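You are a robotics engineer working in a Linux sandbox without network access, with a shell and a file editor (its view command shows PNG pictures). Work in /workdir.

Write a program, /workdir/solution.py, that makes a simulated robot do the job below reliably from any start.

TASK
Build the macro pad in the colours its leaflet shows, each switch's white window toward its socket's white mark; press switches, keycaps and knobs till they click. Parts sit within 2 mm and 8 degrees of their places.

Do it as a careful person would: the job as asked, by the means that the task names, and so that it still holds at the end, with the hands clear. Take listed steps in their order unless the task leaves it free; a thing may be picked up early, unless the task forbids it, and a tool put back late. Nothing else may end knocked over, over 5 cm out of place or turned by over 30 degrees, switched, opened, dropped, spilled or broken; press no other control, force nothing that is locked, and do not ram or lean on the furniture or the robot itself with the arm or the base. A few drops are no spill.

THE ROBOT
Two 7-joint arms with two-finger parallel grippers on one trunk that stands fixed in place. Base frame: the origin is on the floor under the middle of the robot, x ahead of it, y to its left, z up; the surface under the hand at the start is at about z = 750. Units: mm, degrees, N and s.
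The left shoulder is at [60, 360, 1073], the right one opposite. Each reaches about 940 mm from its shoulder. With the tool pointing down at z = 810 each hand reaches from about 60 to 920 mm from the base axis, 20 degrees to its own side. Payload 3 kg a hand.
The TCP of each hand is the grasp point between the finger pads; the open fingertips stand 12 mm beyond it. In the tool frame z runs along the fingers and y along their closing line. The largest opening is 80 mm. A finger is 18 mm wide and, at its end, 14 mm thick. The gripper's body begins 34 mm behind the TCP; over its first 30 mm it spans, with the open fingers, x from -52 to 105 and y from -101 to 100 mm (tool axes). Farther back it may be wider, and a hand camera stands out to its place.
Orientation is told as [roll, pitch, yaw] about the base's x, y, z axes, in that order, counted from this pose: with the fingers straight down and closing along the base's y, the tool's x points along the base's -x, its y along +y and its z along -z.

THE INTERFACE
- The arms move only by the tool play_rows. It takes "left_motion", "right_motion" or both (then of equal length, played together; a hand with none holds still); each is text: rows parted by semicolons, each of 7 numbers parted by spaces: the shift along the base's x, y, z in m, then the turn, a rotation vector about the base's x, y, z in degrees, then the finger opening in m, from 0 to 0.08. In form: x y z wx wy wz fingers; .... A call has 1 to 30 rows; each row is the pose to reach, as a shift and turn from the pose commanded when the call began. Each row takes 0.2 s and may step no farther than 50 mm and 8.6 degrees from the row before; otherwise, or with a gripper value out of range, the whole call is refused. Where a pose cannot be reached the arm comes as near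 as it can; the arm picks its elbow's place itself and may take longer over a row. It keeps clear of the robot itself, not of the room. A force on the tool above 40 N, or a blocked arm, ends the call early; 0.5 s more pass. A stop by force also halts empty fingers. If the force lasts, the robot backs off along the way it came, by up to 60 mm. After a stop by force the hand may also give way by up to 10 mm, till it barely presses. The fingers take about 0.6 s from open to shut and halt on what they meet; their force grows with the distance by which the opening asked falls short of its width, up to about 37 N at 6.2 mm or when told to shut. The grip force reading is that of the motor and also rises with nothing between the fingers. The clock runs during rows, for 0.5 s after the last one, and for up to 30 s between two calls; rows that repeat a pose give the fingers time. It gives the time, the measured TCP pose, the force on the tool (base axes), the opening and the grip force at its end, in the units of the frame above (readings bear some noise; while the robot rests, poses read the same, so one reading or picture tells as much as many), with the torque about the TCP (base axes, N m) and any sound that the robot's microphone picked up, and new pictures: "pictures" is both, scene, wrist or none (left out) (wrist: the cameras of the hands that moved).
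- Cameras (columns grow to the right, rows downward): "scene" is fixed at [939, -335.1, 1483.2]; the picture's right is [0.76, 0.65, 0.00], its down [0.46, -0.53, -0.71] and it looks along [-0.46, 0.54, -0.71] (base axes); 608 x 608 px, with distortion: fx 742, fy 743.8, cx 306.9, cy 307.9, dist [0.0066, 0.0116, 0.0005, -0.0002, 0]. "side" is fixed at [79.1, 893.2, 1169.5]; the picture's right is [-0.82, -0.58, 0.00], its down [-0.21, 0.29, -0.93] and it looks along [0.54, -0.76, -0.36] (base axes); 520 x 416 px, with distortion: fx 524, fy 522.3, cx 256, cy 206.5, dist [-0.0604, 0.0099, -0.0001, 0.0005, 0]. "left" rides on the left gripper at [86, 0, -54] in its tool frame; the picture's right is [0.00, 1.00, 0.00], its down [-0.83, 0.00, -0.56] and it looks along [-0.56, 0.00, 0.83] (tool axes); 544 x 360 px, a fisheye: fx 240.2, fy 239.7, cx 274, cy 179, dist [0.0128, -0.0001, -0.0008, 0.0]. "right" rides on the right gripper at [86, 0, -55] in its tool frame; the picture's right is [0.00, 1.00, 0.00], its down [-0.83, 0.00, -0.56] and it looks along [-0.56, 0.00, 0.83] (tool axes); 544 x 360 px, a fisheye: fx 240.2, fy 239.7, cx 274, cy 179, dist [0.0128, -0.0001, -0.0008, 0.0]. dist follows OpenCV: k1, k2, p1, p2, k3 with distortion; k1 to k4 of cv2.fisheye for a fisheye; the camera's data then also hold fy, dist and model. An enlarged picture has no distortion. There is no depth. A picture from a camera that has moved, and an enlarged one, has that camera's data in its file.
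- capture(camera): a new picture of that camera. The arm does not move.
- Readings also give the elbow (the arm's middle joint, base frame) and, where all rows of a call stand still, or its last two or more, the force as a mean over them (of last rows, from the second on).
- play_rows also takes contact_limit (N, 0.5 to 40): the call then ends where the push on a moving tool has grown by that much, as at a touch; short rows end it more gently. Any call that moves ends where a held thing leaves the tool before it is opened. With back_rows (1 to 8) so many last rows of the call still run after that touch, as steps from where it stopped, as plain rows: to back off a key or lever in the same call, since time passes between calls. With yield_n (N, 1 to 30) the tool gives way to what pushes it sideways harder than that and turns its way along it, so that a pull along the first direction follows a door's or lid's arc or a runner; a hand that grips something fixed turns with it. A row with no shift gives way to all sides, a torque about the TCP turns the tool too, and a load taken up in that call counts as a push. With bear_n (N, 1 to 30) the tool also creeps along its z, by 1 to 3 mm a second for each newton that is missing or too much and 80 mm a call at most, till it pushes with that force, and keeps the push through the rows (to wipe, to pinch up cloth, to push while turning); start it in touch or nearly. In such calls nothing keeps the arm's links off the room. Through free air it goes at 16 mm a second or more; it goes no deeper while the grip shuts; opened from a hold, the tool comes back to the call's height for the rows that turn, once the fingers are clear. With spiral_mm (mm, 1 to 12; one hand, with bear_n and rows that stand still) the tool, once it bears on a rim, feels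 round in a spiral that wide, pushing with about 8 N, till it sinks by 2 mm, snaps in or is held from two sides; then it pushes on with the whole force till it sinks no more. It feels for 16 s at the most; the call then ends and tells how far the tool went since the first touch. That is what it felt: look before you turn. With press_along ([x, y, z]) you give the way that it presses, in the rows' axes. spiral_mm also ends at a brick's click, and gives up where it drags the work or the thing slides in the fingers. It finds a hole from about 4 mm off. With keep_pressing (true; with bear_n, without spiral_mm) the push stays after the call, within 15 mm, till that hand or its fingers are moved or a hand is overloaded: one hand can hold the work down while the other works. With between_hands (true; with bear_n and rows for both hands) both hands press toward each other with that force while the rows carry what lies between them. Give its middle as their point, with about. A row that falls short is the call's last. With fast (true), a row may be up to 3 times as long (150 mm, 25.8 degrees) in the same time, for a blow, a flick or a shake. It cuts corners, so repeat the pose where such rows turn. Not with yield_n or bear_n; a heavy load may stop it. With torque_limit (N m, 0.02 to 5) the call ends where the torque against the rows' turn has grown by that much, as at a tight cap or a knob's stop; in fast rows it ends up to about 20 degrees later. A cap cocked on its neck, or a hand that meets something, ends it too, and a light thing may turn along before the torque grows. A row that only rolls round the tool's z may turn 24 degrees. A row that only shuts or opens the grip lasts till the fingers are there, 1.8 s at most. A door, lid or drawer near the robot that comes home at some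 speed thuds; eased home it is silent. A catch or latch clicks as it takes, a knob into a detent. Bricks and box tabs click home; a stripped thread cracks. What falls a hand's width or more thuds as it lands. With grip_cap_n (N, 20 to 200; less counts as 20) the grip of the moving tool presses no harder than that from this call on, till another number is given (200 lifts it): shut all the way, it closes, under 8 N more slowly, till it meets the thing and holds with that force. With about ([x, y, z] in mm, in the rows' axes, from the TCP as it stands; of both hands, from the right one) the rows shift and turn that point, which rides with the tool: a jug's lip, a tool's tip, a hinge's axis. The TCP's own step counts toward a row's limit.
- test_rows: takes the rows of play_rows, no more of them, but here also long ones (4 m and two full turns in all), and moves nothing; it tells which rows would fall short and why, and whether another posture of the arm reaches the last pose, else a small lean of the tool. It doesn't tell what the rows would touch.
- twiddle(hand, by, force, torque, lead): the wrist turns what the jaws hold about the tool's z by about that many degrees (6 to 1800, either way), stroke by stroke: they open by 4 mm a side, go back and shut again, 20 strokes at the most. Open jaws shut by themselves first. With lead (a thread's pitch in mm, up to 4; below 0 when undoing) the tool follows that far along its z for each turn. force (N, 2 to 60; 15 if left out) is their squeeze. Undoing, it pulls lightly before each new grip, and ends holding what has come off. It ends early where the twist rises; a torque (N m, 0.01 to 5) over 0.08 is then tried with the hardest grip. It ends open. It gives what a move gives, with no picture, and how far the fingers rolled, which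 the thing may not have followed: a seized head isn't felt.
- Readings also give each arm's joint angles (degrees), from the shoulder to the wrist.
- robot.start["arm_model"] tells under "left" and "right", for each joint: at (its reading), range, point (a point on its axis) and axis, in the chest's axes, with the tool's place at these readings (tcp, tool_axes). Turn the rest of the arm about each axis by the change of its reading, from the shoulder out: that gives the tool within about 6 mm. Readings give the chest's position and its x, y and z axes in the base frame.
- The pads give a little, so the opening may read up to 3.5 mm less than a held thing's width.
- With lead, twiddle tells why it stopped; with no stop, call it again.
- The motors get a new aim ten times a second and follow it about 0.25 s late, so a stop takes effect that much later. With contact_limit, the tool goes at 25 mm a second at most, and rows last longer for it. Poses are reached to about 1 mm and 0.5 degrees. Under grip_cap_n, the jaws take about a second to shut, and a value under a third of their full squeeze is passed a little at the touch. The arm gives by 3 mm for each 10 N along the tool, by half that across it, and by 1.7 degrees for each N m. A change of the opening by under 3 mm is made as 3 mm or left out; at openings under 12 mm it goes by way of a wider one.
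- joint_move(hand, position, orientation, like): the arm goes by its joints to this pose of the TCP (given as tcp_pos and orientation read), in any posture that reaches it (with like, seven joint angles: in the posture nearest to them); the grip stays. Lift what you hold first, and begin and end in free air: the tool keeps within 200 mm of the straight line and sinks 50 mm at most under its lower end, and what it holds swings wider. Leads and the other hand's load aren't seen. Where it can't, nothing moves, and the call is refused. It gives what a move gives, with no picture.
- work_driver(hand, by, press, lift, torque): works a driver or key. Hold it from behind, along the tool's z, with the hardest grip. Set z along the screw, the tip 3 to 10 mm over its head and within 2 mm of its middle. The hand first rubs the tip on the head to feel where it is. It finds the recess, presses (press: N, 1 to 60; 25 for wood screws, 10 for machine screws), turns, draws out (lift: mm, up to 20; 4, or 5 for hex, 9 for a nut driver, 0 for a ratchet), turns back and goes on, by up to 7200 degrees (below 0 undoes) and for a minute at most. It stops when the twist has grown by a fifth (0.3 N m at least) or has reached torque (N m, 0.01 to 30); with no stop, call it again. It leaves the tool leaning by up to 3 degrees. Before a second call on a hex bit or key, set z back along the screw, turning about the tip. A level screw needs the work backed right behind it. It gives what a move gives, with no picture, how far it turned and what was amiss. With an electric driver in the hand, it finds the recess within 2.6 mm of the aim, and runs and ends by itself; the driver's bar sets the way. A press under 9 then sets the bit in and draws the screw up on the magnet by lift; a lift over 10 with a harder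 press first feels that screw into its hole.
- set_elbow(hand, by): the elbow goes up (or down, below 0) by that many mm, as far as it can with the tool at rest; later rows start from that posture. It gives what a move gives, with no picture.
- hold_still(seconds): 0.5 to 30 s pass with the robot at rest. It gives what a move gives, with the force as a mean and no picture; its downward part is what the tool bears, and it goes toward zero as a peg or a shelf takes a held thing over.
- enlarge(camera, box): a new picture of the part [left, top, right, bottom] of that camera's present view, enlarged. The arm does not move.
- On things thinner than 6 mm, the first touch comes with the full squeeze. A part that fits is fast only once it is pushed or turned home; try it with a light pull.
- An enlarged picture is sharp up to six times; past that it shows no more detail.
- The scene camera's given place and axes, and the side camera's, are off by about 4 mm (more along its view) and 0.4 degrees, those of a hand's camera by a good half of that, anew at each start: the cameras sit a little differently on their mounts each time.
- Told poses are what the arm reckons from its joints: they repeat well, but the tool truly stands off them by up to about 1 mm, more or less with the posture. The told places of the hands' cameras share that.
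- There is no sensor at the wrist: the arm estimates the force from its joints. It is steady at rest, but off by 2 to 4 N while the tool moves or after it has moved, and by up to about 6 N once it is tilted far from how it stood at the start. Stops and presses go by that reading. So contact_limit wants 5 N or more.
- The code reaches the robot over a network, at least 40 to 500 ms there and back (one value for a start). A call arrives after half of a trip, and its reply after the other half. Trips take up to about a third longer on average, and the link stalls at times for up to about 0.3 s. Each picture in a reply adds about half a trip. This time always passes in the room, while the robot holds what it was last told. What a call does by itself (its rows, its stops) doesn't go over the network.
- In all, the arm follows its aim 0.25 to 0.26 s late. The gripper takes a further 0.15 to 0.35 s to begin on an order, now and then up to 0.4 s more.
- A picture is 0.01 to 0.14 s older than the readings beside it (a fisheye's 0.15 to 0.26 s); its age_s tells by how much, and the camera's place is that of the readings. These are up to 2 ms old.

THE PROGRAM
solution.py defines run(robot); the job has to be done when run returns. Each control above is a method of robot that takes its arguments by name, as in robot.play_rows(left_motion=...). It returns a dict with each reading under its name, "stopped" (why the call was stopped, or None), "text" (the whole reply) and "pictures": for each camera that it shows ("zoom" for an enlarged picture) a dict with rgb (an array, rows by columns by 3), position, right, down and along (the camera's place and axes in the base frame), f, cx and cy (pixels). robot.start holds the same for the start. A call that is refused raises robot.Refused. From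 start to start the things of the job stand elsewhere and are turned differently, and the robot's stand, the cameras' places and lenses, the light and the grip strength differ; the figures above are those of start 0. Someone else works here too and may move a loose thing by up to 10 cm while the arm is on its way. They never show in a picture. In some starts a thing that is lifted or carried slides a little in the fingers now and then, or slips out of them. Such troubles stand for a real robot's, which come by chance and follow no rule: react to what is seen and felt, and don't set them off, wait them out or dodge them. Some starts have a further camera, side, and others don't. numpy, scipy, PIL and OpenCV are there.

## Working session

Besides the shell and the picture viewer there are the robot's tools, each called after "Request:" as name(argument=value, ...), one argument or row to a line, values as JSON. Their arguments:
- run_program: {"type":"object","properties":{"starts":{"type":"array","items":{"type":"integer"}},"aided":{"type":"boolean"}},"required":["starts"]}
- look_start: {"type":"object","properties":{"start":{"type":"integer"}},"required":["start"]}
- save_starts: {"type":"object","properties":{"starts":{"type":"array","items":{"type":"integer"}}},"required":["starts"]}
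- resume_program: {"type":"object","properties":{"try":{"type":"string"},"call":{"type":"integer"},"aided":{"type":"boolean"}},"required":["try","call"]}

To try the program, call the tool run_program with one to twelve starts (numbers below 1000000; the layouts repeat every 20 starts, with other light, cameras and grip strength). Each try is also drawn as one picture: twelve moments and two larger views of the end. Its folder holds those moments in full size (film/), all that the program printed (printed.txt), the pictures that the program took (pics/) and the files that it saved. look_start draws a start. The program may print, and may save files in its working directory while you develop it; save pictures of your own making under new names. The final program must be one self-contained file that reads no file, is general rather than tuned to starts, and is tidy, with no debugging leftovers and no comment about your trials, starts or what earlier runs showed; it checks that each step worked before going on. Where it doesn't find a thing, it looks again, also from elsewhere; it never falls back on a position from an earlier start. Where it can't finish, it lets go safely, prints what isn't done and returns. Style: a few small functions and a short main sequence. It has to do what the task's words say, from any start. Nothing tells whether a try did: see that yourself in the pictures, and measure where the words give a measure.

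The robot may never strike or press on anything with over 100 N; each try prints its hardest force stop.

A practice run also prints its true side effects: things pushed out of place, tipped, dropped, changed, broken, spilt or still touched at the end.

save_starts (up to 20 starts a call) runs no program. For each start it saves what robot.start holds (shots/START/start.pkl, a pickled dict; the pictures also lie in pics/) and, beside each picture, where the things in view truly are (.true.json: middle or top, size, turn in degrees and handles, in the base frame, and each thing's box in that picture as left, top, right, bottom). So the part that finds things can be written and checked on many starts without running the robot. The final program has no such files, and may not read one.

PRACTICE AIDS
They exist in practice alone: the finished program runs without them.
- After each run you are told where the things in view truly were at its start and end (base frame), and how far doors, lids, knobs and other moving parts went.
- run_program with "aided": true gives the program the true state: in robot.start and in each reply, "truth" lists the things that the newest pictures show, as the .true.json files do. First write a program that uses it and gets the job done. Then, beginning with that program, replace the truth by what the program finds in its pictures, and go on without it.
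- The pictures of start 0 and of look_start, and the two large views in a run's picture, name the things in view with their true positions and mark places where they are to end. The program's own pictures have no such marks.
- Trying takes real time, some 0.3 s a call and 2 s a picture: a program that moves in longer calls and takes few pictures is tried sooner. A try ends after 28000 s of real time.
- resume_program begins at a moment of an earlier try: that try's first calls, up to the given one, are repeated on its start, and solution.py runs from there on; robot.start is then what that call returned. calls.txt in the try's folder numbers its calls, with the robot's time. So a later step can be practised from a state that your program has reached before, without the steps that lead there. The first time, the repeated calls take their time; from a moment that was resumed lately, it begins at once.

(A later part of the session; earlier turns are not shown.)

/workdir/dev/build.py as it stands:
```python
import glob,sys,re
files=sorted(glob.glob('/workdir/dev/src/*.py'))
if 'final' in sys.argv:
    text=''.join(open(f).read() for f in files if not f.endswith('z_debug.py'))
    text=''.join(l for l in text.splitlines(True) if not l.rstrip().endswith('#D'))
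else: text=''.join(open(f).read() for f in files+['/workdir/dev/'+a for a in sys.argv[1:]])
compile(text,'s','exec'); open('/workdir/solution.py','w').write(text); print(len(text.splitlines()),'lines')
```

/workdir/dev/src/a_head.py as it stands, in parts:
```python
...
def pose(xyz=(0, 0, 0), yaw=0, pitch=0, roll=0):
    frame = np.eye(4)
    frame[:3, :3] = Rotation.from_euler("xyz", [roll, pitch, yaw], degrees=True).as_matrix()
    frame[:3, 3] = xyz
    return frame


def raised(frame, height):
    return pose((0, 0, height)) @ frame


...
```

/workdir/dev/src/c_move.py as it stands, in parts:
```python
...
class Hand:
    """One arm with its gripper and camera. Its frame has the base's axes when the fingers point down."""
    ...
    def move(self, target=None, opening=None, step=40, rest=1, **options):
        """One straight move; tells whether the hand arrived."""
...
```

```bash
cd /workdir/dev && cat src/d_job.py
```

```text
# Getting ready

class Bench:
    """The two hands and what is known of the case, the leaflet and the table."""

    def __init__(self, robot):
        self.left, self.right = Hand(robot, "left"), Hand(robot, "right")
        self.pad, self.sheet, self.free_spot, self.ready, self.last_spot = Pad(), None, None, [], {}

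    def take(self, hand):
        (self.right if hand is self.left else self.left).park()
        return hand

    def nearest(self, *points):
        return self.take(min(self.ready, key=lambda hand: max(hand.distance(point) for point in points)))

    def clearance(self, frame):
        """The room between the gripper's body and the leaflet."""
        body = [[x, y * side, 34] for x, y in ((25, 100), (-25, 100), (52, 25), (-105, 25)) for side in (1, -1)]
        points = apply(between(self.sheet, frame), body)
        return np.where((points[:, 0] > -385) & (points[:, 0] < 85), points[:, 2], 100).min()

    def room(self):
        """The least clearance over the places of the case."""
        return min(max(self.clearance(self.pad.frame @ pose((*spot, 12), turn)) for turn in (0, 180))
                   for spot in SOCKETS + SHAFTS)

    def strain(self, hand, frame):
        twist = abs(hand.twist(frame))
        return twist / 10 + max(twist - 135, 0) * 3 + max(4 - self.clearance(frame), 0) * 10


def survey(hand, spot):
    hand.travel(pose((*spot, 1030), 0, 20))
    return hand.look(box_corners(pose((*spot, PLATE)), 180, 180))


def find_pad(hand, pad):
    spots = SEARCH_SPOTS + [(500, 20), (500, 220)]
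    for spot in spots if pad.frame is None else [pad.frame[:2, 3]] + spots:
        view = survey(hand, spot)
        frame, quality = best_of(fit([view], pad, guess, [5, 5, 3, 0, 0, 4], (6, 4, 2, 1.2))
                                 for guess in pad.guesses(view, spot))
        note("find_pad", frame, quality); show("find", view, frame, pad)  #D
        if quality > 0.55:
            pad.frame = pose((*view.at_height(frame[:3, 3], PLATE)[:2], PLATE), yaw_of(frame))
            return
    raise Stuck("the case is not to be seen")


def read_leaflet(bench):
    hand, (x, y) = bench.take(bench.left), bench.pad.frame[:2, 3]
    for back, aside in ((20, 0), (50, -60), (50, 60), (90, -130), (90, 130)):
        hand.travel(pose((x - back, y + aside, 930), 0, -30), opening=80)
        view = hand.look(box_corners(pose((x + 190, y + aside, 860)), 0, 240, -130, 130))
        bench.sheet = read_sheet(view, (x + 190, y, 860))
        parts = [] if bench.sheet is None else sheet_parts(view, bench.sheet)
        if len(parts) == 2 * len(SOCKETS) + len(SHAFTS):
            return parts
    raise Stuck("the leaflet cannot be read")


def calibrate(hand, pad):
    """Learns how the hand's camera truly sits, from four views of the case; tells whether they agreed."""
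    for _ in range(3):
        views, middle = [], apply(pad.frame, (-10, 0, 0))
        for yaw, pitch, ahead, up in ((45, 0, 0, 70), (0, 30, 20, 110), (0, -15, -40, 70), (-90, 0, 0, 70)):
            hand.travel(pose(middle, yaw * hand.side) @ pose((ahead, 0, up), 0, pitch), opening=80)
            views.append(hand.look(box_corners(pad.frame @ pose((-15, 0, 0)), 60, 42)))
        frame, quality = fit(views, pad, pad.frame, [5, 5, 5, 0, 0, 3, 4, 4, 4, 0.3, 0.3, 0.3], (7, 5, 3, 1.5, 0.8))
        note("calibrate", hand.name, frame, quality, between(views[0].told, views[0].pose)[:3, 3])  #D
        if min(fit([view], pad, frame, [0.1, 0.1, 0.1], (0.8,))[1] for view in views) > 0.5:
            pad.frame, hand.correction = frame, between(views[0].told, views[0].pose)
            return True
        find_pad(hand, pad)
    return False


def ready_hands(bench):
    for hand in (bench.right, bench.left):
        if hand.distance(bench.pad.frame[:3, 3]) < 740 and calibrate(bench.take(hand), bench.pad):
            bench.ready.append(hand)
    if not bench.ready:
        raise Stuck("the hands' cameras cannot measure the case")


def make_room(bench):
    """Draws the case a little nearer, by the fingertips behind it, so that the gripper clears the leaflet."""
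    pad, hand = bench.pad, bench.nearest(bench.pad.frame[:3, 3])
    find_pad(hand, pad)
    rim = apply(pad.frame, np.array(rectangle(0, 0, 0, 80, 47.5, 0, 40))[:, :3])
    behind = rim[np.abs(rim[:, 1] - pad.frame[1, 3]) < 16, 0].max() + 11
    hook = pose((behind, pad.frame[1, 3], PLATE + 7.5), pitch=-20)
    note("ROOM", bench.room(), bench.clearance(hook))  #D
    hand.travel(raised(hook, 14), opening=0)
    if hand.lower(hook[2, 3]) < 2:
        hand.move(pose((np.clip(bench.room() - 18, -48, 0), 0, 0)) @ hand.aim, step=4, contact_limit=25)
    find_pad(hand, pad)
    note("ROOM after", bench.room())  #D


# Picking up

def sightings(bench, part, spot, where):
    """Points round the spot where something like the part lies, the likeliest first."""
    hand = bench.nearest(spot)
    picture, points, seen = survey(hand, spot).flat(pose((*spot, PLATE + 13)), 200)
    in_tray, white = trays_in(picture, seen)
    hand.white = hand.white if white is None else white
    score = likeness(picture / hand.white, seen, part)
    note("sightings", part.colour, where, [(int(100 * score[p]), *map(int, points[p][:2])) for p in peaks_of(score, 0.12)[:6]])  #D
    return [points[peak] for peak in peaks_of(score, 0.12)
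            if {"trays": in_tray[peak], "case": bench.pad.covers(points[peak]), "anywhere": True}[where]
            and not bench.pad.explains(points[peak], part.kind)
            and bench.clearance(pose(points[peak] + (45, 0, 55))) > 5][:4]


def choose_grasp(bench, hand, part, found, view):
    """The part's pose, turned to suit the best grasp, and the hand's pose relative to that."""
    options = []
    for quarter in (0, 180) if part.kind is SWITCH else (0, 90, 180, 270):
        turned = found if part.kind is SWITCH else found @ pose(yaw=quarter)
        grip = pose((0, 0, part.kind.grip), quarter if part.kind is SWITCH else 0)
        at_end = min(bench.strain(hand, bench.pad.place(part) @ pose(yaw=turn) @ grip) for turn in part.kind.turns)
        cost = at_end + bench.strain(hand, turned @ grip) + 200 * crowding(view, turned @ grip, part.kind)
        note("  option", quarter, cost, crowding(view, turned @ grip, part.kind), bench.clearance(turned @ grip))  #D
        options.append(((turned, grip), -cost))
    return best_of(options)[0]


def grasp_standing(bench, hand, part, point):
    """Takes the part if it stands upright at the point; returns its pose in the hand, or None."""
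    kind = part.kind
    hand.travel(pose(point + (45, 0, 55)), opening=2 * kind.half + 25)
    views = [hand.look(box_corners(pose(point), 36, 36))]
    found, quality = rough_pose(views[0], kind, point)
    note("rough", found, quality); show("rough", views[0], found, kind.standing)  #D
    if quality < 0.68 or hollow(views[0], found, kind):
        return None
    found, grip = choose_grasp(bench, hand, part, found, views[0])
    hand.travel(raised(found @ grip, max(26, PLATE + 25 - found[2, 3])))
    views.append(hand.look(box_corners(found, 22, 22, -8, 24)))
    found, quality = fit_standing(views, kind, found, range(TABLE, TABLE + 45, 6))
    note("fine", found, quality); show("fine", views[1], found, kind.standing)  #D
    if quality < (0.5 if kind is KNOB else 0.6) or not hand.close_on(found @ grip, kind, 3):
        return None
    held = between(hand.pose, found)
    note("held", held, hand.gap)  #D
    return pose((held[0, 3] * (kind is not KNOB), 0, held[2, 3]), yaw_of(grip))


def find_free_spot(hand):
    """The middle of the emptiest stretch of table in front of the case."""
    middle = np.array([*FRONT_SPOTS[0], TABLE])
    clutter = cv2.blur(edginess(survey(hand, FRONT_SPOTS[0]), pose(middle), 200), (181, 181))
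    shifts = [(x, y) for y in (0, -50, 50, -100, 100) for x in (0, -30)]
    note("free", np.array([100 * clutter[200 + x, 200 + y] for x, y in shifts]))  #D
    return middle + (*min(shifts, key=lambda shift: round(clutter[200 + shift[0], 200 + shift[1]], 2)), 0)


def lying_grasps(bench, hand, kind, found, view):
    """Hand poses that take a fallen part by two of its sides, the best first. On the free spot the hand may lean."""
    middle, options = apply(found, (0, 0, kind.top / 2)), []
    lowest = apply(found, np.vstack(kind.lying.solids))[:, 2].min()
    may_lean = np.linalg.norm(middle - bench.free_spot) < 60
    for across in (found[:3, 0], -found[:3, 0], found[:3, 1], -found[:3, 1]):
        level = pose(middle, np.degrees(np.arctan2(-across[0], across[1])))
        leaning = np.clip(np.mean(LEANS) + lean_of(between(level, found)) / 2, *LEANS)
        for pitch, aside in [(leaning, 0)] * may_lean + [(0, 0), (0, 5), (0, -5)]:
            grasp = level @ pose(pitch=pitch) @ pose((aside, 0, 8))
            grasp[2, 3] = max(grasp[2, 3], lowest + (16.8 if pitch else 13.5))
            cost = bench.strain(hand, grasp) + 200 * crowding(view, grasp, kind) + abs(aside) - 30 * bool(pitch)
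            if abs(across[2]) < 0.6:
                options.append((grasp, cost + 100 * abs(across[2])))
    return [grasp for grasp, _ in sorted(options, key=lambda option: option[1])]


def turn_up(bench, hand, part, point):
    """Moves a fallen or hemmed-in part to the free spot and turns it toward upright; tells whether it did."""
    kind, views = part.kind, []
    for yaw, ahead in ((0, 45), (-70, 0), (50, 0)):
        hand.travel(pose((point[0] + ahead, point[1], TRAVEL + 15), yaw * hand.side), opening=2 * kind.half + 25)
        views.append(hand.look(box_corners(pose(point), 34, 34, -30, 5)))
    found, quality = lying_pose(views, kind, middle_of(views, hand.white, part, point))
    note("LYING", found, quality, "tilt", np.degrees(np.arccos(min(found[2, 2], 1)))); show("lying", views[0], found, kind.lying)  #D
    if quality < 0.56:
        return False
    if bench.free_spot is None:
        bench.free_spot = find_free_spot(hand)
    for grasp in lying_grasps(bench, hand, kind, found, views[0])[:5]:
        if hand.travel(raised(grasp, 30)) and hand.close_on(grasp, kind, 6):
            pitch = np.clip(-lean_of(between(hand.pose, found)), *LEANS)
            note("TURN", grasp, pitch)  #D
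            hand.set_down(pose(bench.free_spot + (0, 0, 15), -90 * hand.side, pitch))
            return True
    return False


def pick(bench, part, lost):
    """Seeks the part in the trays, then anywhere; returns the hand that took it and its pose there, or None.

    A part that was lost is first sought on the case, where it would be in the way.
    """
    spots = [bench.last_spot.get(part.kind.name, SEARCH_SPOTS[1 if part.kind is SWITCH else 2])] + SEARCH_SPOTS
    searches = [(bench.pad.frame[:2, 3], "case")] * lost + [(spot, "trays") for spot in spots[:2]]
    for spot, where in searches + [(spot, "anywhere") for spot in spots + FRONT_SPOTS]:
        for point in sightings(bench, part, spot, where):
            hand = bench.nearest(point, bench.pad.place(part)[:3, 3])
            for _ in range(6):
                held = grasp_standing(bench, hand, part, point)
                if held is not None:
                    if where == "trays":
                        bench.last_spot[part.kind.name] = point[:2] - (20, 0)
                    return hand, held
                if where == "trays" or not turn_up(bench, hand, part, point):
                    break
                point = bench.free_spot + (0, 0, 25)
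    return None


# Fitting

def track_pad(hand, pad, blocks):
    """Measures the case anew from where the hand is; tells whether it was still there."""
    view = hand.look(box_corners(pad.frame, 80, 48), pad.blocks() + blocks)
    frame, quality = fit([view], pad, pad.frame, [4, 4, 0.7, 0, 0, 3], (5, 3, 1.5, 0.8))
    note("track", frame, quality); show("track", view, frame, pad)  #D
    if quality > 0.55:
        pad.frame = frame
    return quality > 0.55


def pose_in_hand(hand, kind, held):
    """Measures how the part sits in the fingers, where it may have slid."""
    view = hand.look(box_corners(hand.pose @ held, 16, 16, -6, 14))
    starts = [raised(hand.pose @ held, -slide) for slide in (0, 1.5, 3, 4.5, 6)]
    frame, quality = best_of(fit([view], kind.standing, start, [0.3, 0.3, 1, 0, 0.7], (1.2, 0.8)) for start in starts)
    note("in hand", between(held, between(hand.pose, frame)), quality, hand.gap); show("held", view, frame, kind.standing)  #D
    return between(hand.pose, frame) if quality > 0.55 else held


def seat_pose(bench, hand, part, held):
    poses = [bench.pad.place(part) @ pose(yaw=turn) @ np.linalg.inv(held) for turn in part.kind.turns]
    return min(poses, key=lambda frame: bench.strain(hand, frame))


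def feel_in(hand, kind, seat):
    """Lowers the part into its seat. Where it meets the rim, it lifts and tries a little to the other side."""
    hand.settle(raised(seat, hand.pose[2, 3] - seat[2, 3]))
    for most in (2.3, 2.6, 2.9, 2.9, 2.9):
        above = hand.lower(seat[2, 3] - 3) - 3
        miss = (hand.pose - seat)[:2, 3]
        note("TOUCH", kind.name, above, between(seat, hand.pose), hand.gap)  #D
        if np.linalg.norm(miss) > 3 or above < -2 or not hand.holds(kind):
            return False
        if above < most:
            return True
        hand.move(raised(hand.aim, 3), step=3)
        hand.settle(pose((*-0.6 * miss / (np.linalg.norm(miss) + 1e-6), hand.pose[2, 3] - seat[2, 3])) @ seat)
    return False


def insert(bench, hand, part, held):
    """Carries the part to its place and sets it in; tells whether it went in."""
    kind = part.kind
    for _ in range(4):
        hand.travel(raised(seat_pose(bench, hand, part, held), 44 - kind.seat))
        if not hand.holds(kind):
            note("DROP", part.colour, kind.name, hand.pose)  #D
            return False
        if not track_pad(hand, bench.pad, [kind.block(hand.pose @ held)]):
            find_pad(hand, bench.pad)
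            if bench.room() < -5:
                return False
            continue
        hand.move(raised(seat_pose(bench, hand, part, held), kind.entry + 9), step=5, rest=2, contact_limit=10)
        held, hand.clicked = pose_in_hand(hand, kind, held), False
        if feel_in(hand, kind, seat_pose(bench, hand, part, held)):
            return True
    return False


def press(hand, pad, part):
    """Lets go of the part and pushes on its top with the shut fingers; tells whether it clicked home."""
    top = pose(pad.place(part)[:3, 3] + (0, 0, part.kind.crown + 12), yaw_of(hand.aim))
    hand.release()
    hand.move(raised(top, 8), step=10, rest=0)
    hand.move(opening=0, rest=0)
    for force in (20, 27, 33):
        above = hand.lower(top[2, 3] - 18, force, step=1.5) - 18
        note("PRESS", part.kind.name, force, hand.clicked, above)  #D
        if hand.clicked:
            break
    return hand.clicked and abs(above) < 4


def sits(hand, pad, part):
    """Whether a picture shows the part home at its place."""
    hand.move(raised(hand.aim, 16), opening=30, step=12, rest=2)
    place = pad.place(part)
    view = hand.look(box_corners(place, 20, 20, 0, 12), pad.blocks())
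    frame, quality = fit([view], part.kind.standing, place, [0.3, 0.6, 2, 0, 0, 3], (3, 1.5, 0.8))
    note("SITS", part.kind.name, between(place, frame), quality); show("sits", view, frame, part.kind.standing)  #D
    return quality > 0.6 and np.linalg.norm((frame - place)[:3, 3]) < 1.3


def fit_part(bench, part, hand, held):
    """Fits the part that the hand has just taken, or puts it back; tells whether it is home."""
    origin = hand.aim
    try:
        return insert(bench, hand, part, held) and (press(hand, bench.pad, part) or sits(hand, bench.pad, part))
    finally:
        if hand.opening == 0 and hand.gap > 5:
            hand.set_down(origin)


def install(bench, part):
    for attempt in range(4):
        note("=====", part.colour, part.kind.name, part.spot)  #D
        if attempt:
            find_pad(bench.nearest(bench.pad.frame[:3, 3]), bench.pad)
        if bench.room() < 0:
            make_room(bench)
        taken = pick(bench, part, lost=attempt > 0)
        if taken and fit_part(bench, part, *taken):
            bench.pad.parts.append(part)
            return
    raise Stuck(f"the {part.colour} {part.kind.name} could not be {'fitted' if taken else 'picked up'}")


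def run(robot):
    bench, parts = Bench(robot), []
    try:
        find_pad(bench.take(bench.left), bench.pad)
        parts = read_leaflet(bench)
        ready_hands(bench)
        for part in parts:
            install(bench, part)
        print("The macro pad is built.")
    except (Stuck, robot.Refused) as trouble:
        missing = [f"{part.colour} {part.kind.name}" for part in parts if part not in bench.pad.parts]
        print(f"Not finished: {trouble}. Still to fit: {', '.join(missing) or 'all parts'}.")
    final_look(bench)  #D
    bench.left.park()
    bench.right.park()
```

```bash
cd /workdir && ls; ls dev; cat dev/lg.sh; cat dev/stats.py; ls -d runs/* 2>/dev/null | tail -20
```

```text
dev
pics
runs
shots
solution.py
start0
CAL.pkl
M.py
ba.py
base.py
build.py
cal_0_left.pkl
cal_0_right.pkl
cal_4_left.pkl
cal_4_right.pkl
core.py
data.py
drops.pkl
layouts.py
lg.sh
m.png
m2.png
mont.py
pic.py
scenes0.png
scenes1.png
shapes.py
src
src_v2_backup
stats.py
survey.py
survey.txt
t_blob.py
t_cal.py
t_clear.py
t_f1.py
t_f2.py
t_f3.py
t_f4.py
t_f5.py
t_f6.py
t_fallen.py
t_find.py
t_leaf.py
t_mont_drop.py
t_out.py
t_shape.py
t_show.py
tools.py
track.py
x_drag.py
x_drop.py
x_servo.py
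x_spiral.py
#!/bin/bash
awk -v a=$2 -v b=$3 '{n=substr($1,2)+0} n>=a&&n<=b' /workdir/runs/$1/log.txt | sed -E "s/\['stopped in row ([0-9]+).*as much as was asked.*/TOUCHED \1/; s/\['heard: snap.*/SNAP/; s/\{'contact_limit': ([0-9]+)\}/lim\1/; s/ t[0-9]+ / /; s/    \././; s/([0-9]\.[0-9])0\b/\1/g" | cut -c1-${4:-150}
import sys,glob,re,numpy as np
np.set_printoptions(suppress=True,linewidth=250,precision=2)
num=lambda s:[float(x) for x in re.findall(r'-?\d+\.?\d*',s)]
Q={}
for d in sorted(glob.glob('/workdir/runs/%s_start*'%sys.argv[1]),key=lambda d:int(d.split('start')[1])):
    ev=[];F={'switch':[],'keycap':[],'knob':[]};kind=None;last=None
    for l in open(d+'/log.txt'):
        n,w=l.split()[0],l.split()[1]
        if w=='=====':
            kind=l.split()[3]; name=l.split()[2]+kind[:2]
            if l.split(None,1)[1]==last: ev.append(n+' AGAIN '+name)
            last=l.split(None,1)[1]
        elif w=='PRESS':
            if 'True' in l: F[kind].append(int(l.split()[3])); Q.setdefault('pressz '+kind,[]).append(float(l.split()[-1]))
            elif l.split()[3]=='33': ev.append(n+' NOCLICK '+name+l.split()[-1])
        elif w=='in':
            v=num(l.split('hand')[1]); Q.setdefault('inhand q '+kind,[]).append(v[6])
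            if abs(v[2])>1.3 or abs(v[4])>2 or abs(v[0])>.6: ev.append('%s slide %s x%.1f z%.1f p%.1f q%.2f'%(n,name,v[0],v[2],v[4],v[6]))
        elif w=='TOUCH':
            v=num(l.split(kind)[1]); Q.setdefault('touch '+kind,[]).append(v[0])
            if v[0]>=2.3 or v[0]<-1: ev.append('%s touch %s %.1f (%.1f %.1f)'%(n,name,v[0],v[1],v[2]))
        elif w=='SITS': v=num(l.split(kind)[1]); Q.setdefault('sits z '+kind,[]).append(v[2]); Q.setdefault('sits q '+kind,[]).append(v[6])
        elif w in('rough','fine','track','find_pad'):
            v=num(l.split(w)[1]); Q.setdefault(w+' q '+str(kind),[]).append(v[6])
            if w=='fine' and v[6]>.62: Q.setdefault('fine z '+kind,[]).append(v[2])
            if v[6]<(.6 if kind=='knob' else .68): ev.append('%s %s %s %.2f'%(n,w,name if kind else '',v[6]))
        elif w.isupper() or w[0].isupper(): ev.append(l.strip()[:90])
        elif w=='.' and ('stopped' in l and 'as much as was asked' not in l or 'out of reach' in l or 'heard' in l and 'snap' not in l): ev.append(n+' '+l[l.index("['"):].strip()[:90])
    A=sum(F.values(),[]); print(d.split('/')[-1],'clicks',len(A),{f:A.count(f) for f in set(A)},'calls',n); 
    if ev: print('    ','; '.join(ev)[:int(sys.argv[2]) if len(sys.argv)>2 else 900])
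for k in sorted(Q): print(k,len(Q[k]),np.percentile(Q[k],[0,5,50,95,100]))
runs/010_start11
runs/010_start14
runs/010_start3
runs/010_start4
runs/010_start5
runs/010_start6
runs/010_start7
runs/010_start8
runs/010_start9
runs/011_start1
runs/011_start10
runs/011_start3
runs/011_start7
runs/012_start6
runs/013_start14
runs/014_start14
runs/015_start14
runs/016_start14
runs/017_start14
runs/017_start6
```

```bash
cd /workdir && dev/lg.sh 017_start14 232 256 220; echo; sed -n 240,252p runs/017_start14/calls.txt | cut -c1-400; python dev/stats.py 010 300
```

```text
#232. r [518.7 -186.5 803.4|r-0.1 p-0.1 y-0.2] err [-1.06 -0.3   0.13] gap 21.1 F [-1.1, 0.8, 0.1]  
#233. r [519.1 -186.2 787.8|r-0.2 p-0.1 y0.2] err [-0.66  0.    0.78] gap 21.1 F [-0.7, -0.1, 0.2] lim7 
#234. r [519.2 -186.2 787.8|r-0.2 p-0.1 y0.2] err [-0.56  0.    0.78] gap 17.1 F [-0.8, -0.1, 0.2]  
#234 held [-0.17 -0.05 -14.14|r0.2 p0.1 y-0.0] 17.1
#235. r [519.2 -185.9 823.7|r-0.2 p-0.1 y0.2] err [-0.56  0.3  -0.3 ] gap 17.1 F [-1.0, 0.8, -0.9]  
#236. r [561.0 89.6 831.0|r-0.1 p-0.2 y79.1] err [-0.47 -0.28  0.35] gap 17.1 F [-1.0, -0.2, -0.1]  
#237 track [532.86 33.51 772.57|r0.0 p0.0 y-100.1] 0.92
#238. r [560.6 89.4 806.3|r-0.0 p-0.1 y79.6] err [-0.58 -0.17 -0.21] gap 17.1 F [-1.1, 1.5, 1.3] lim10 
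#239 in hand [0.02 -0.08 0.89|r0.0 p-0.1 y0.0] 0.8 17.1
#240. r [560.6 89.4 806.4|r-0.0 p-0.1 y79.6] err [-1.08 -0.36 -0.11] gap 17.1 F [-1.2, 1.4, 1.3]  
#241. r [561.7 90.2 806.4|r-0.0 p-0.1 y79.6] err [-0.48  0.25 -0.01] gap 17.1 F [-1.8, 1.4, 0.5]  
#242. r [561.5 90.0 794.1|r-0.0 p-0.1 y79.6] err [-0.68  0.05  4.47] gap 17.1 F [-0.8, 1.3, 1.0] lim7 TOUCHED 9
#242 TOUCH keycap 1.48 [0.47 -0.32 1.48|r0.0 p-0.2 y-0.3] 17.1
#243. r [561.6 90.0 794.1|r-0.0 p-0.1 y79.6] err [0.1 0.  0. ] gap 22.3 F [-0.8, 1.3, 0.9]  
#244. r [561.0 89.5 809.5|r0.0 p0.3 y79.6] err [-0.15  0.09  0.23] gap 22.3 F [-0.5, 1.2, -1.2]  
#245. r [561.2 89.5 809.3|r0.0 p0.3 y79.6] err [0.05 0.09 0.03] gap 0.0 F [-0.8, 1.2, -1.0]  
#246. r [561.5 89.5 802.9|r0.0 p0.3 y79.6] err [ 0.35  0.09 19.66] gap 0.0 F [-1.4, 1.9, 0.6] lim20 TOUCHED 11
#246 PRESS keycap 20 False 1.63
#247. r [561.7 89.7 802.9|r0.0 p0.3 y79.6] err [ 0.2   0.2  19.63] gap 0.0 F [-1.4, 1.7, 1.8] lim27 TOUCHED 10
#247 PRESS keycap 27 False 1.63
#248. r [561.7 90.1 802.9|r0.0 p0.3 y79.6] err [ 0.    0.4  19.63] gap 0.0 F [-1.3, 1.6, 3.2] lim33 TOUCHED 12
#248 PRESS keycap 33 False 1.63
#249. r [561.5 89.6 818.0|r0.0 p0.3 y79.6] err [-0.2 -0.5 -0.9] gap 30.1 F [-1.1, 0.5, -1.1]  
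#250 SITS keycap [-0.07 -0.28 1.27|r0.0 p0.0 y-0.4] 0.88
#250 ===== yellow keycap (-33, 18)
#251. r [561.1 89.9 823.3|r0.0 p0.3 y79.6] err [-0.6 -0.2 -0.7] gap 30.1 F [-0.3, 0.5, -1.6]  
#252. r [497.6 -186.6 1029.3|r0.1 p19.7 y0.1] err [-0.4 -0.6 -0.7] gap 30.1 F [-0.8, 1.3, 0.1]  
#253 sightings yellow trays [(91, 568, -233), (25, 519, -332)]
#254. r [613.1 -233.2 839.3|r0.0 p-0.1 y0.1] err [ 0.1 -0.2 -1.4] gap 43.1 F [-1.2, 2.0, 0.2]  
#255 rough [570.9 -235.52 774.46|r0.0 p0.0 y0.2] 0.92
#255   option 0 6.41 0.0 46.1
#255   option 90 3.71 0.0 4.53
#255   option 180 50.66 0.0 0.2
#255   option 270 55.91 0.0 4.53
#256. r [570.1 -236.1 822.7|r-0.1 p0.0 y90.3] err [-0.8  -0.58 -1.3 ] gap 43.1 F [0.0, 1.4, 0.1]  

240 356.0 s play_rows
241 356.9 s play_rows
242 359.2 s play_rows
243 360.8 s play_rows
244 361.8 s play_rows
245 362.9 s play_rows
246 365.8 s play_rows
247 368.3 s play_rows
248 371.3 s play_rows
249 372.6 s play_rows
250 372.7 s enlarge
251 373.5 s play_rows
252 376.7 s play_rows
010_start0 clicks 18 {18: 7, 10: 1, 22: 3, 14: 7} calls #529
     #444 rough blackke 0.58
010_start1 clicks 18 {18: 9, 26: 2, 14: 4, 22: 3} calls #574
     #262 fine whiteke 0.52; #553 slide silverkn x-0.4 z-5.0 p-0.8 q0.86; #557 slide silverkn x-0.3 z-5.0 p-0.8 q0.88
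010_start3 clicks 18 {18: 9, 14: 5, 22: 4} calls #557
     #37 slide redsw x0.1 z-1.6 p0.5 q0.51; #245 touch bluesw 2.4 (0.2 -0.5); #274 touch whiteke 2.6 (-0.2 0.3); #461 rough blackke 0.60; #510 touch goldkn 9.6 (-0.2 -0.2)
010_start4 clicks 18 {18: 9, 10: 2, 14: 3, 22: 4} calls #569
     #9 ['right hand out of reach, approached as far as the arm can: row 7 (row 7: the arm is stre; #371 slide pinkke x-0.1 z-2.2 p-0.5 q0.75; #478 rough blackke 0.60
010_start5 clicks 18 {18: 7, 26: 1, 14: 7, 22: 3} calls #537
     #389 ['left hand out of reach, approached as far as the arm can: row 14 (row 14: the arm is str; #508 ['left hand out of reach, approached as far as the arm can: row 4 (row 4: the arm is stret
010_start6 clicks 18 {10: 1, 14: 5, 18: 9, 22: 2, 26: 1} calls #635
     #44 touch redsw 3.1 (-0.7 1.4); #52 touch redsw 3.9 (-0.7 0.2); #85 touch redsw 4.1 (-0.7 -0.2); #122 touch redsw 3.4 (-0.3 0.8); #129 touch redsw 3.8 (-0.8 0.8); #137 touch redsw 3.6 (-0.9 0.3); #145 touch redsw 3.8 (-0.4 -1.1); #150 AGAIN redsw; #196 touch redsw 3.7 (-0.6 0.8); #261 touch bluesw 2
010_start7 clicks 18 {18: 3, 26: 1, 14: 9, 22: 5} calls #551
     #96 touch redsw 2.6 (-0.1 0.2); #226 touch bluesw 3.9 (-0.1 0.1); #263 touch whiteke 2.4 (-0.1 -0.1); #355 slide pinkke x-0.0 z-3.8 p-0.1 q0.79
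010_start8 clicks 18 {18: 9, 14: 7, 22: 2} calls #534
     #404 slide tealke x0.0 z-2.2 p0.0 q0.76
010_start9 clicks 18 {18: 2, 26: 2, 14: 8, 22: 6} calls #568
     #130 ['stopped in row 11 (left hand): the force on the tool passed its limit at 41 N (the readi; #386 BLOCKED
010_start10 clicks 18 {18: 2, 26: 1, 14: 9, 22: 6} calls #543
010_start11 clicks 18 {18: 12, 14: 5, 22: 1} calls #571
     #223 touch bluesw 4.6 (-1.1 -0.5); #273 rough whiteke 0.60; #369 slide pinkke x0.1 z-2.5 p-0.0 q0.75; #551 touch silverkn 4.2 (0.2 -0.3)
010_start14 clicks 18 {18: 8, 14: 4, 22: 6} calls #607
     #43 touch redsw 9.8 (0.5 -0.5); #49 touch redsw 7.2 (0.5 -0.0); #221 touch bluesw 3.9 (-0.7 -0.4); #274 fine whiteke 0.39; #443 slide tealke x0.0 z-2.6 p0.0 q0.78; #567 fine silverkn 0.54
find_pad q None 14 [0.87 0.89 0.95 0.97 0.97]
fine q keycap 99 [0.39 0.71 0.85 0.93 0.95]
fine q knob 26 [0.54 0.61 0.73 0.78 0.8 ]
fine q switch 97 [0.73 0.77 0.87 0.9  0.92]
fine z keycap 97 [772.45 772.7  773.96 775.25 776.33]
fine z knob 23 [772.58 772.89 774.23 775.59 775.65]
fine z switch 97 [785.96 786.21 786.74 787.67 787.95]
inhand q keycap 192 [0.65 0.72 0.78 0.84 0.87]
inhand q knob 50 [0.81 0.83 0.86 0.89 0.89]
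inhand q switch 206 [0.51 0.76 0.82 0.89 0.9 ]
pressz keycap 96 [-1.13 -0.35  0.92  1.84  2.69]
pressz knob 24 [-1.16 -1.06 -0.27  0.73  0.76]
pressz switch 96 [-0.73 -0.4   0.23  0.89  1.27]
rough q keycap 104 [0.58 0.76 0.92 0.94 0.95]
rough q knob 26 [0.71 0.73 0.77 0.83 0.85]
rough q switch 97 [0.83 0.83 0.86 0.91 0.93]
sits q keycap 96 [0.67 0.84 0.92 0.93 0.94]
sits q knob 24 [0.75 0.8  0.86 0.89 0.9 ]
sits q switch 96 [0.86 0.9  0.92 0.93 0.94]
sits z keycap 96 [-2.61 -0.56  0.16  0.49  0.75]
sits z knob 24 [-0.74 -0.67 -0.    0.33  0.55]
sits z switch 96 [-0.79 -0.47 -0.01  0.46  0.62]
touch keycap 96 [-0.81  0.77  1.46  2.13  2.61]
touch knob 26 [-0.45  0.03  1.17  3.58  9.64]
touch switch 109 [0.14 0.62 1.41 3.91 9.77]
track q keycap 96 [0.79 0.82 0.89 0.93 0.94]
track q knob 26 [0.73 0.78 0.86 0.91 0.92]
track q switch 109 [0.75 0.8  0.88 0.93 0.93]
```

```bash
cd /workdir && python dev/stats.py 017 1500; grep -n "PRESS" runs/017_start14/log.txt | cut -c1-80 | tr '\n' ';'
```

```text
017_start6 clicks 18 {33: 1, 27: 5, 20: 12} calls #725
     #40 touch redsw 2.5 (0.1 -0.2); #44 touch redsw 3.1 (-0.2 0.3); #48 touch redsw 2.6 (-0.2 -0.8); #172 touch bluesw 3.9 (0.5 -0.9); #176 touch bluesw 3.6 (-0.4 1.0); #179 touch bluesw 3.9 (0.1 -0.5); #182 touch bluesw 3.9 (-0.4 1.1); #186 touch bluesw 3.9 (0.3 -0.3); #195 touch bluesw 4.2 (-0.3 0.3); #198 touch bluesw 4.0 (0.5 -0.8); #201 touch bluesw 4.0 (-0.2 0.5); #205 touch bluesw 3.9 (0.4 -0.9); #208 touch bluesw 4.2 (-0.4 0.2); #217 touch bluesw 4.7 (0.5 0.5); #220 touch bluesw 4.5 (-0.2 -0.7); #224 touch bluesw 4.8 (-0.2 0.7); #227 touch bluesw 4.4 (0.1 -0.9); #231 touch bluesw 4.8 (0.1 0.9); #240 touch bluesw 3.8 (0.8 -0.1); #244 touch bluesw 4.0 (-0.6 0.8); #247 touch bluesw 3.9 (0.5 -0.1); #251 touch bluesw 3.6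 (-0.4 0.2); #254 touch bluesw 3.9 (0.5 -0.5); #261 AGAIN bluesw; #285 touch bluesw 2.8 (0.3 -0.3); #289 touch bluesw 3.0 (-0.2 0.7); #293 touch bluesw 2.7 (0.2 0.3); #344 touch bluesw 3.1 (0.0 0.2); #348 touch bluesw 3.5 (-0.4 0.1); #351 touch bluesw 3.8 (0.2 -0.3); #355 touch bluesw 3.5 (-0.3 0.7); #359 touch bluesw 3.4 (-0.0 -0.9); #368 touch bluesw 3.2 (0.1 0.8); #372 touch bluesw 3.2 (0.3 -0.2); #375 touch bluesw 4.1 (-0.6 0.1); #378 touch bluesw 3.1 (0.6 -0.3); #381 touch bluesw 4.0 (-0.5 0.4); #391 touch bluesw 3.5 (-0.2 0.1); #394 touch bluesw 3.3 (0.7 0.2); #398 touch bluesw 4.0 (-1.4 0.2); #401 touch bluesw 3.3 (0.7 0.7); #405 touch bluesw 4.1 (-0.5 -0.3); #413 touch bluesw 4.3 (-0.2 -0.7); #417 touch bluesw 4.3 (0.0 0.8); #421 touch bluesw 4.1 (-0.1 
017_start14 clicks 17 {33: 2, 27: 4, 20: 11} calls #478
     #25 ROOM -9.81 25.23; #32 ROOM after 9.03; #192 ['stopped in row 1 (left hand): the force on the tool passed its limit at 40 N (the readin; #248 NOCLICK whiteke1.63
find_pad q None 2 [0.9  0.9  0.94 0.97 0.97]
find_pad q switch 4 [0.89 0.89 0.94 0.97 0.97]
fine q keycap 16 [0.75 0.75 0.83 0.9  0.9 ]
fine q knob 4 [0.67 0.67 0.68 0.72 0.72]
fine q switch 18 [0.72 0.75 0.81 0.88 0.88]
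fine z keycap 16 [772.75 772.89 774.21 774.94 775.01]
fine z knob 4 [774.38 774.43 774.83 775.06 775.08]
fine z switch 18 [784.26 784.32 786.   786.82 786.88]
inhand q keycap 16 [0.64 0.68 0.77 0.8  0.81]
inhand q knob 4 [0.83 0.84 0.87 0.89 0.89]
inhand q switch 24 [0.8  0.81 0.85 0.87 0.88]
pressz keycap 15 [-0.7  -0.22  0.58  1.81  2.3 ]
pressz knob 4 [-0.78 -0.76 -0.62 -0.58 -0.57]
pressz switch 16 [0.02 0.04 0.78 1.54 1.6 ]
rough q keycap 16 [0.82 0.87 0.93 0.94 0.95]
rough q knob 4 [0.7  0.7  0.77 0.81 0.81]
rough q switch 18 [0.81 0.82 0.83 0.88 0.89]
sits q keycap 1 [0.88 0.88 0.88 0.88 0.88]
sits z keycap 1 [1.27 1.27 1.27 1.27 1.27]
touch keycap 16 [-0.05  0.07  1.44  1.99  2.01]
touch knob 4 [1.08 1.09 1.17 1.53 1.59]
touch switch 62 [0.41 1.38 3.49 4.46 4.76]
track q keycap 16 [0.81 0.82 0.88 0.92 0.92]
track q knob 4 [0.81 0.81 0.84 0.87 0.87]
track q switch 24 [0.78 0.8  0.85 0.93 0.93]
58:#54 PRESS switch 20 True 0.02;88:#78 PRESS switch 20 True 0.29;117:#101 PRESS switch 20 True 0.46;147:#125 PRESS switch 20 True 0.51;178:#150 PRESS switch 20 True 0.05;207:#173 PRESS switch 20 True 0.18;235:#195 PRESS switch 20 True 0.51;266:#220 PRESS switch 20 True 0.50;300:#246 PRESS keycap 20 False 1.63;302:#247 PRESS keycap 27 False 1.63;304:#248 PRESS keycap 33 False 1.63;335:#271 PRESS keycap 20 False 1.63;337:#272 PRESS keycap 27 False 1.63;339:#273 PRESS keycap 33 True 0.53;372:#298 PRESS keycap 20 True 0.77;404:#322 PRESS keycap 20 False 1.37;406:#323 PRESS keycap 27 True 0.17;437:#346 PRESS keycap 20 False 1.78;439:#347 PRESS keycap 27 True 0.58;471:#371 PRESS keycap 20 False 1.86;473:#372 PRESS keycap 27 False 1.86;475:#373 PRESS keycap 33 True 0.86;507:#397 PRESS keycap 20 True 0.72;539:#421 PRESS keycap 20 False 1.63;541:#422 PRESS keycap 27 True 0.63;574:#447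 PRESS knob 20 True -0.57;607:#472 PRESS knob 20 False 0.49;609:#473 PRESS knob 27 True -0.61;
```

```bash
cd /workdir && grep -n "def press" -A22 dev/src_v2_backup/d_job.py; grep -n "PRESS" -B1 runs/010_start14/log.txt | sed -n 60,110p | cut -c1-260; grep -h "^#24[678] " runs/017_start14/log.txt | cut -c1-400
```

```text
197:def press(hand, pad, part):
198-    """Lets go of the part and pushes on its top with the shut fingers till it clicks."""
199-    top = pose(pad.place(part)[:3, 3] + (0, 0, part.kind.crown + 12), yaw_of(hand.aim))
200-    hand.move(opening=2 * part.kind.half + 4, rest=2)
201-    hand.move(raised(top, 8), step=10, rest=0)
202-    hand.move(opening=0, rest=0)
203-    for force in (10, 14, 18, 22, 26, 30, 35):
204-        if not hand.clicked:
205-            left = hand.lower(top[2, 3] - 18, force, step=1.5) - 18
206-            note("PRESS", part.kind.name, force, hand.clicked, left)  #D
207-    return hand.clicked
208-
209-
210-def sits(hand, pad, part):
211-    """Whether a picture shows the part at its place."""
212-    hand.move(raised(hand.aim, 16), opening=30, step=12, rest=2)
213-    place = pad.place(part)
214-    view = hand.look(box_corners(place, 20, 20, 0, 12), pad.blocks())
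215-    frame, quality = fit([view], part.kind, place, [0.3, 0.6, 2, 0, 0, 3], (3, 1.5, 0.8))
216-    note("SITS", part.kind.name, between(place, frame), quality); show("sits", view, frame, part.kind)  #D
217-    return quality > 0.4 and np.linalg.norm((frame - place)[:3, 3]) < 2
218-
219-
392-#338    . r t466 [577.50 59.90 802.90|r-0.1 p0.3 y77.1] err [ 0.2  -0.1  21.07] gap 0.00 F [-1.5, 1.9, -0.1] {'contact_limit': 14} ['stopped in row 7 (right hand): the force on the tool changed by as much as was asked; the commanded pose now l']
393:#338 PRESS keycap 14 False 3.07
394-#339    . r t468 [577.50 59.80 802.90|r-0.1 p0.2 y77.1] err [ 0.   -0.1  21.07] gap 0.00 F [-0.1, 1.5, 0.7] {'contact_limit': 18} ['stopped in row 8 (right hand): the force on the tool changed by as much as was asked; the commanded pose now l']
395:#339 PRESS keycap 18 False 3.07
396-#340    . r t471 [578.10 59.30 801.70|r0.1 p-0.1 y77.1] err [ 0.6  -0.5  19.87] gap 0.00 F [-0.1, 1.6, -0.6] {'contact_limit': 22} ['heard: snap', 'stopped in row 10 (right hand): the force on the tool changed by as much as was asked; the commanded pose no
397:#340 PRESS keycap 22 True 1.87
--
427-#367    . r t506 [571.40 34.40 802.90|r0.0 p0.1 y77.0] err [ 0.56  0.32 20.44] gap 0.00 F [-0.5, 1.3, 0.4] {'contact_limit': 10} ['stopped in row 8 (right hand): the force on the tool changed by as much as was asked; the commanded pose now l']
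428:#367 PRESS keycap 10 False 2.62
429-#368    . r t508 [571.60 34.40 802.90|r0.0 p0.1 y77.0] err [ 0.2   0.   20.62] gap 0.00 F [-0.4, 1.0, 1.5] {'contact_limit': 14} ['stopped in row 6 (right hand): the force on the tool changed by as much as was asked; the commanded pose now l']
430:#368 PRESS keycap 14 False 2.62
431-#369    . r t510 [571.60 34.10 801.80|r0.0 p0.1 y77.0] err [ 0.   -0.3  19.52] gap 0.00 F [-0.4, 0.8, 0.9] {'contact_limit': 18} ['heard: snap', 'stopped in row 7 (right hand): the force on the tool changed by as much as was asked; the commanded pose now l
432:#369 PRESS keycap 18 True 1.52
--
461-#395    . r t544 [565.60 7.10 803.10|r0.1 p0.1 y77.2] err [ 0.32  0.18 20.72] gap 0.00 F [-0.4, 0.6, 1.8] {'contact_limit': 10} ['stopped in row 7 (right hand): the force on the tool changed by as much as was asked; the commanded pose now l']
462:#395 PRESS keycap 10 False 2.76
463-#396    . r t546 [565.90 7.20 803.10|r0.1 p0.1 y77.2] err [ 0.3   0.1  20.76] gap 0.00 F [-1.1, 0.2, 1.7] {'contact_limit': 14} ['stopped in row 6 (right hand): the force on the tool changed by as much as was asked; the commanded pose now l']
464:#396 PRESS keycap 14 False 2.76
465-#397    . r t548 [566.30 7.10 802.80|r0.1 p0.1 y77.2] err [ 0.4  -0.1  20.46] gap 0.00 F [-1.4, 0.1, 2.0] {'contact_limit': 18} ['stopped in row 7 (right hand): the force on the tool changed by as much as was asked; the commanded pose now l']
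466:#397 PRESS keycap 18 False 2.46
467-#398    . r t550 [566.30 7.20 801.70|r0.2 p0.1 y77.2] err [ 0.    0.1  19.36] gap 0.00 F [-1.6, 0.5, 1.0] {'contact_limit': 22} ['heard: snap', 'stopped in row 8 (right hand): the force on the tool changed by as much as was asked; the commanded pose now l'
468:#398 PRESS keycap 22 True 1.36
--
499-#426    . r t587 [548.50 95.50 803.00|r-0.1 p-0.2 y77.2] err [ 0.48  0.67 21.17] gap 0.00 F [-1.9, 1.3, 0.0] {'contact_limit': 10} ['stopped in row 8 (right hand): the force on the tool changed by as much as was asked; the commanded pose now l']
500:#426 PRESS keycap 10 False 3.18
501-#427    . r t589 [548.70 95.80 803.00|r-0.1 p-0.2 y77.3] err [ 0.2   0.3  21.18] gap 0.00 F [-1.5, 1.4, 0.5] {'contact_limit': 14} ['stopped in row 6 (right hand): the force on the tool changed by as much as was asked; the commanded pose now l']
502:#427 PRESS keycap 14 False 3.18
503-#428    . r t591 [548.30 95.30 801.80|r-0.1 p-0.2 y77.2] err [-0.4  -0.5  19.98] gap 0.00 F [-1.8, 0.8, 0.8] {'contact_limit': 18} ['heard: snap', 'stopped in row 8 (right hand): the force on the tool changed by as much as was asked; the commanded pose now
504:#428 PRESS keycap 18 True 1.98
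--
531-#452    . r t623 [543.10 68.80 802.90|r-0.1 p0.0 y76.4] err [ 0.32  0.38 20.98] gap 0.00 F [-1.2, 0.6, 0.2] {'contact_limit': 10} ['stopped in row 7 (right hand): the force on the tool changed by as much as was asked; the commanded pose now l']
532:#452 PRESS keycap 10 False 3.29
533-#453    . r t624 [543.30 68.80 802.80|r-0.1 p-0.1 y76.4] err [ 0.2   0.   21.19] gap 0.00 F [-1.4, 0.7, 1.7] {'contact_limit': 14} ['stopped in row 6 (right hand): the force on the tool changed by as much as was asked; the commanded pose now l']
534:#453 PRESS keycap 14 False 3.19
535-#454    . r t626 [543.60 68.70 802.80|r-0.1 p0.0 y76.4] err [ 0.3  -0.1  21.19] gap 0.00 F [-1.6, 0.9, 2.3] {'contact_limit': 18} ['stopped in row 7 (right hand): the force on the tool changed by as much as was asked; the commanded pose now l']
536:#454 PRESS keycap 18 False 3.19
537-#455    . r t629 [543.90 68.60 802.30|r-0.1 p0.0 y76.4] err [ 0.3  -0.1  20.69] gap 0.00 F [-2.0, 1.0, 0.1] {'contact_limit': 22} ['heard: snap', 'stopped in row 9 (right hand): the force on the tool changed by as much as was asked; the commanded pose now 
538:#455 PRESS keycap 22 True 2.69
--
568-#482    . r t664 [536.40 41.90 802.90|r0.2 p-0.2 y76.7] err [ 0.19  0.07 21.12] gap 0.00 F [-1.8, -0.1, 0.3] {'contact_limit': 10} ['stopped in row 8 (right hand): the force on the tool changed by as much as was asked; the commanded pose now l']
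569:#482 PRESS keycap 10 False 3.01
570-#483    . r t665 [536.50 41.90 802.90|r0.2 p-0.2 y76.7] err [ 0.1   0.   21.01] gap 0.00 F [-1.6, -0.8, 0.3] {'contact_limit': 14} ['stopped in row 6 (right hand): the force on the tool changed by as much as was asked; the commanded pose now l']
571:#483 PRESS keycap 14 False 3.01
572-#484    . r t667 [536.70 41.80 802.90|r0.2 p-0.2 y76.7] err [ 0.2  -0.1  21.01] gap 0.00 F [-1.6, -0.8, 0.8] {'contact_limit': 18} ['stopped in row 7 (right hand): the force on the tool changed by as much as was asked; the commanded pose now l']
573:#484 PRESS keycap 18 False 3.01
574-#485    . r t670 [536.50 41.30 801.90|r0.2 p-0.2 y76.7] err [-0.2  -0.5  20.01] gap 0.00 F [-1.5, -1.5, 1.0] {'contact_limit': 22} ['heard: snap', 'stopped in row 9 (right hand): the force on the tool changed by as much as was asked; the commanded pose now
575:#485 PRESS keycap 22 True 2.01
--
602-#509    . r t702 [530.50 15.70 803.00|r-0.3 p-0.2 y76.7] err [ 0.3   0.29 20.8 ] gap 0.00 F [-0.8, 1.2, 1.2] {'contact_limit': 10} ['stopped in row 8 (right hand): the force on the tool changed by as much as was asked; the commanded pose now l']
603:#509 PRESS keycap 10 False 3.30
604-#510    . r t703 [530.70 15.70 803.00|r-0.3 p-0.2 y76.8] err [ 0.2  0.  21.3] gap 0.00 F [-1.4, 0.9, 2.1] {'contact_limit': 14} ['stopped in row 6 (right hand): the force on the tool changed by as much as was asked; the commanded pose now l']
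#246    . r t366 [561.50 89.50 802.90|r0.0 p0.3 y79.6] err [ 0.35  0.09 19.66] gap 0.00 F [-1.4, 1.9, 0.6] {'contact_limit': 20} ['stopped in row 11 (right hand): the force on the tool changed by as much as was asked; the commanded pose now ']
#246 PRESS keycap 20 False 1.63
#247    . r t368 [561.70 89.70 802.90|r0.0 p0.3 y79.6] err [ 0.2   0.2  19.63] gap 0.00 F [-1.4, 1.7, 1.8] {'contact_limit': 27} ['stopped in row 10 (right hand): the force on the tool changed by as much as was asked; the commanded pose now ']
#247 PRESS keycap 27 False 1.63
#248    . r t371 [561.70 90.10 802.90|r0.0 p0.3 y79.6] err [ 0.    0.4  19.63] gap 0.00 F [-1.3, 1.6, 3.2] {'contact_limit': 33} ['stopped in row 12 (right hand): the force on the tool changed by as much as was asked; the commanded pose now ']
#248 PRESS keycap 33 False 1.63
```

```bash
cd /workdir/dev && cat x_drag.py; cat > x_press.py <<'EOF'

def _run(robot):
    h = Hand(robot, "right"); h.opening = 0
    def rep(tag):
        print(tag, h.pose[:3, 3], h.reply["right_force"], h.clicked, [l[:330] for l in h.reply["text"].split("\n") if not l.startswith(("left_", "right_", "chest", "t:", "left j", "right j"))])
    z0 = h.pose[2, 3]
    for n in (10, 14, 18, 22, 26, 30):
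        h.move(rest=5, bear_n=n); rep("bear %d" % n)
        if h.clicked: break
    h.move(raised(h.pose, z0 + 6 - h.pose[2, 3])); rep("up")
EOF
python build.py x_press.py
```

```text
def _run(robot):
    b = Bench(robot); h = b.take(b.left); find_pad(h, b.pad); print(_f(b.pad.frame)); read_leaflet(b)
    c = b.pad.frame[:3, 3]
    rim = apply(b.pad.frame, np.array(rectangle(0, 0, 0, 80, 47.5, 0, 40))[:, :3])
    far = rim[np.abs(rim[:, 1] - c[1]) < 16, 0].max()
    hook = pose((far + 11, c[1], PLATE + 7.5), 0, -20); print("clear", b.clearance(hook))
    h.travel(raised(hook, 14), opening=0); print(h.lower(hook[2, 3]))
    print(h.move(pose((-30, 0, 0)) @ h.aim, step=4, contact_limit=15), h.reply["left_force"], h.reply["stopped"])
    h.move(pose((3, 0, 0)) @ h.aim); h.rise(); h.move(opening=60); find_pad(h, b.pad); print(_f(b.pad.frame))
    for pitch in (50, 55, 60, 65, 70, -30, -34):
        h.travel(pose((330, 60, 850), -90)); h.move(pose((330, 60, 850), -90, pitch), opening=17, rest=2)
        h.move(raised(h.aim, -30), step=4, contact_limit=6)
        left = h.lower(750, 6, 2.5); print(pitch, "h %.1f" % left, _f(h.pose), h.reply["left_moment"], (h.reply["stopped"] or "")[:60])
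        h.move(raised(h.aim, 60), step=20)
989 lines
```

Request:
resume_program(
  try="017_start14",
  call=248,
)

```text
start 14: the program ran to its end; ended at 380 s after 7 calls; force stops 1, the hardest at 40 N; side effects: mp cap white is still touched; picture: runs/018_start14/film.png
truly, at the start (base frame, mm): macro pad case middle [551.0, 32.0, 767.0], turned -103.0 degrees; red key switch middle [571.0, 330.0, 788.0], turned -90.0 degrees; white keycap middle [519.0, -186.0, 779.0], turned -90.0 degrees; red key switch middle [519.0, 280.0, 788.0], turned -90.0 degrees; yellow keycap middle [571.0, -235.0, 779.0], turned -90.0 degrees; red key switch middle [571.0, 230.0, 788.0], turned -90.0 degrees; orange keycap middle [519.0, -284.0, 779.0], turned -90.0 degrees; red key switch middle [519.0, 180.0, 788.0], turned -90.0 degrees; pink keycap middle [571.0, -137.0, 779.0], turned -90.0 degrees; blue key switch middle [519.0, 330.0, 788.0], turned -90.0 degrees; green keycap middle [571.0, -284.0, 779.0], turned -90.0 degrees; blue key switch middle [571.0, 280.0, 788.0], turned -90.0 degrees; teal keycap middle [519.0, -137.0, 779.0], turned -90.0 degrees; blue key switch middle [519.0, 230.0, 788.0], turned -90.0 degrees; purple keycap middle [571.0, -186.0, 779.0], turned -90.0 degrees; blue key switch middle [571.0, 180.0, 788.0], turned -90.0 degrees
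truly, at the end (base frame, mm): macro pad case middle [533.0, 34.0, 767.0], turned -100.0 degrees; red key switch middle [557.0, 63.0, 774.0], turned -101.0 degrees; white keycap middle [561.0, 90.0, 784.0], turned -10.0 degrees; red key switch middle [561.0, 90.0, 774.0], turned -100.0 degrees; yellow keycap middle [571.0, -235.0, 779.0], turned -90.0 degrees; red key switch middle [552.0, 36.0, 774.0], turned -100.0 degrees; orange keycap middle [519.0, -284.0, 779.0], turned -90.0 degrees; red key switch middle [547.0, 10.0, 774.0], turned -101.0 degrees; pink keycap middle [571.0, -137.0, 779.0], turned -90.0 degrees; blue key switch middle [511.0, 16.0, 774.0], turned -100.0 degrees; green keycap middle [571.0, -284.0, 779.0], turned -90.0 degrees; blue key switch middle [526.0, 96.0, 774.0], turned -100.0 degrees; teal keycap middle [519.0, -137.0, 779.0], turned -90.0 degrees; blue key switch middle [521.0, 70.0, 774.0], turned -100.0 degrees; purple keycap middle [571.0, -186.0, 779.0], turned -90.0 degrees; blue key switch middle [516.0, 43.0, 774.0], turned -100.0 degrees
bear 10 [562.   90.3 802.6] [-1.8, 1.5, 9.2] False ['stops so far: 1, the hardest at 40 N']
bear 14 [562.1  90.3 802.5] [-3.5, -0.3, 15.0] False ['stops so far: 1, the hardest at 40 N']
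bear 18 [562.1  90.3 802.4] [-2.7, -1.4, 17.2] False ['stops so far: 1, the hardest at 40 N']
bear 22 [561.9  89.9 801.5] [-5.8, -3.1, 21.9] True ['heard: snap', 'stops so far: 1, the hardest at 40 N']
up [561.8  89.8 801.6] [-2.7, 0.2, 12.2] True ['stops so far: 1, the hardest at 40 N']
```

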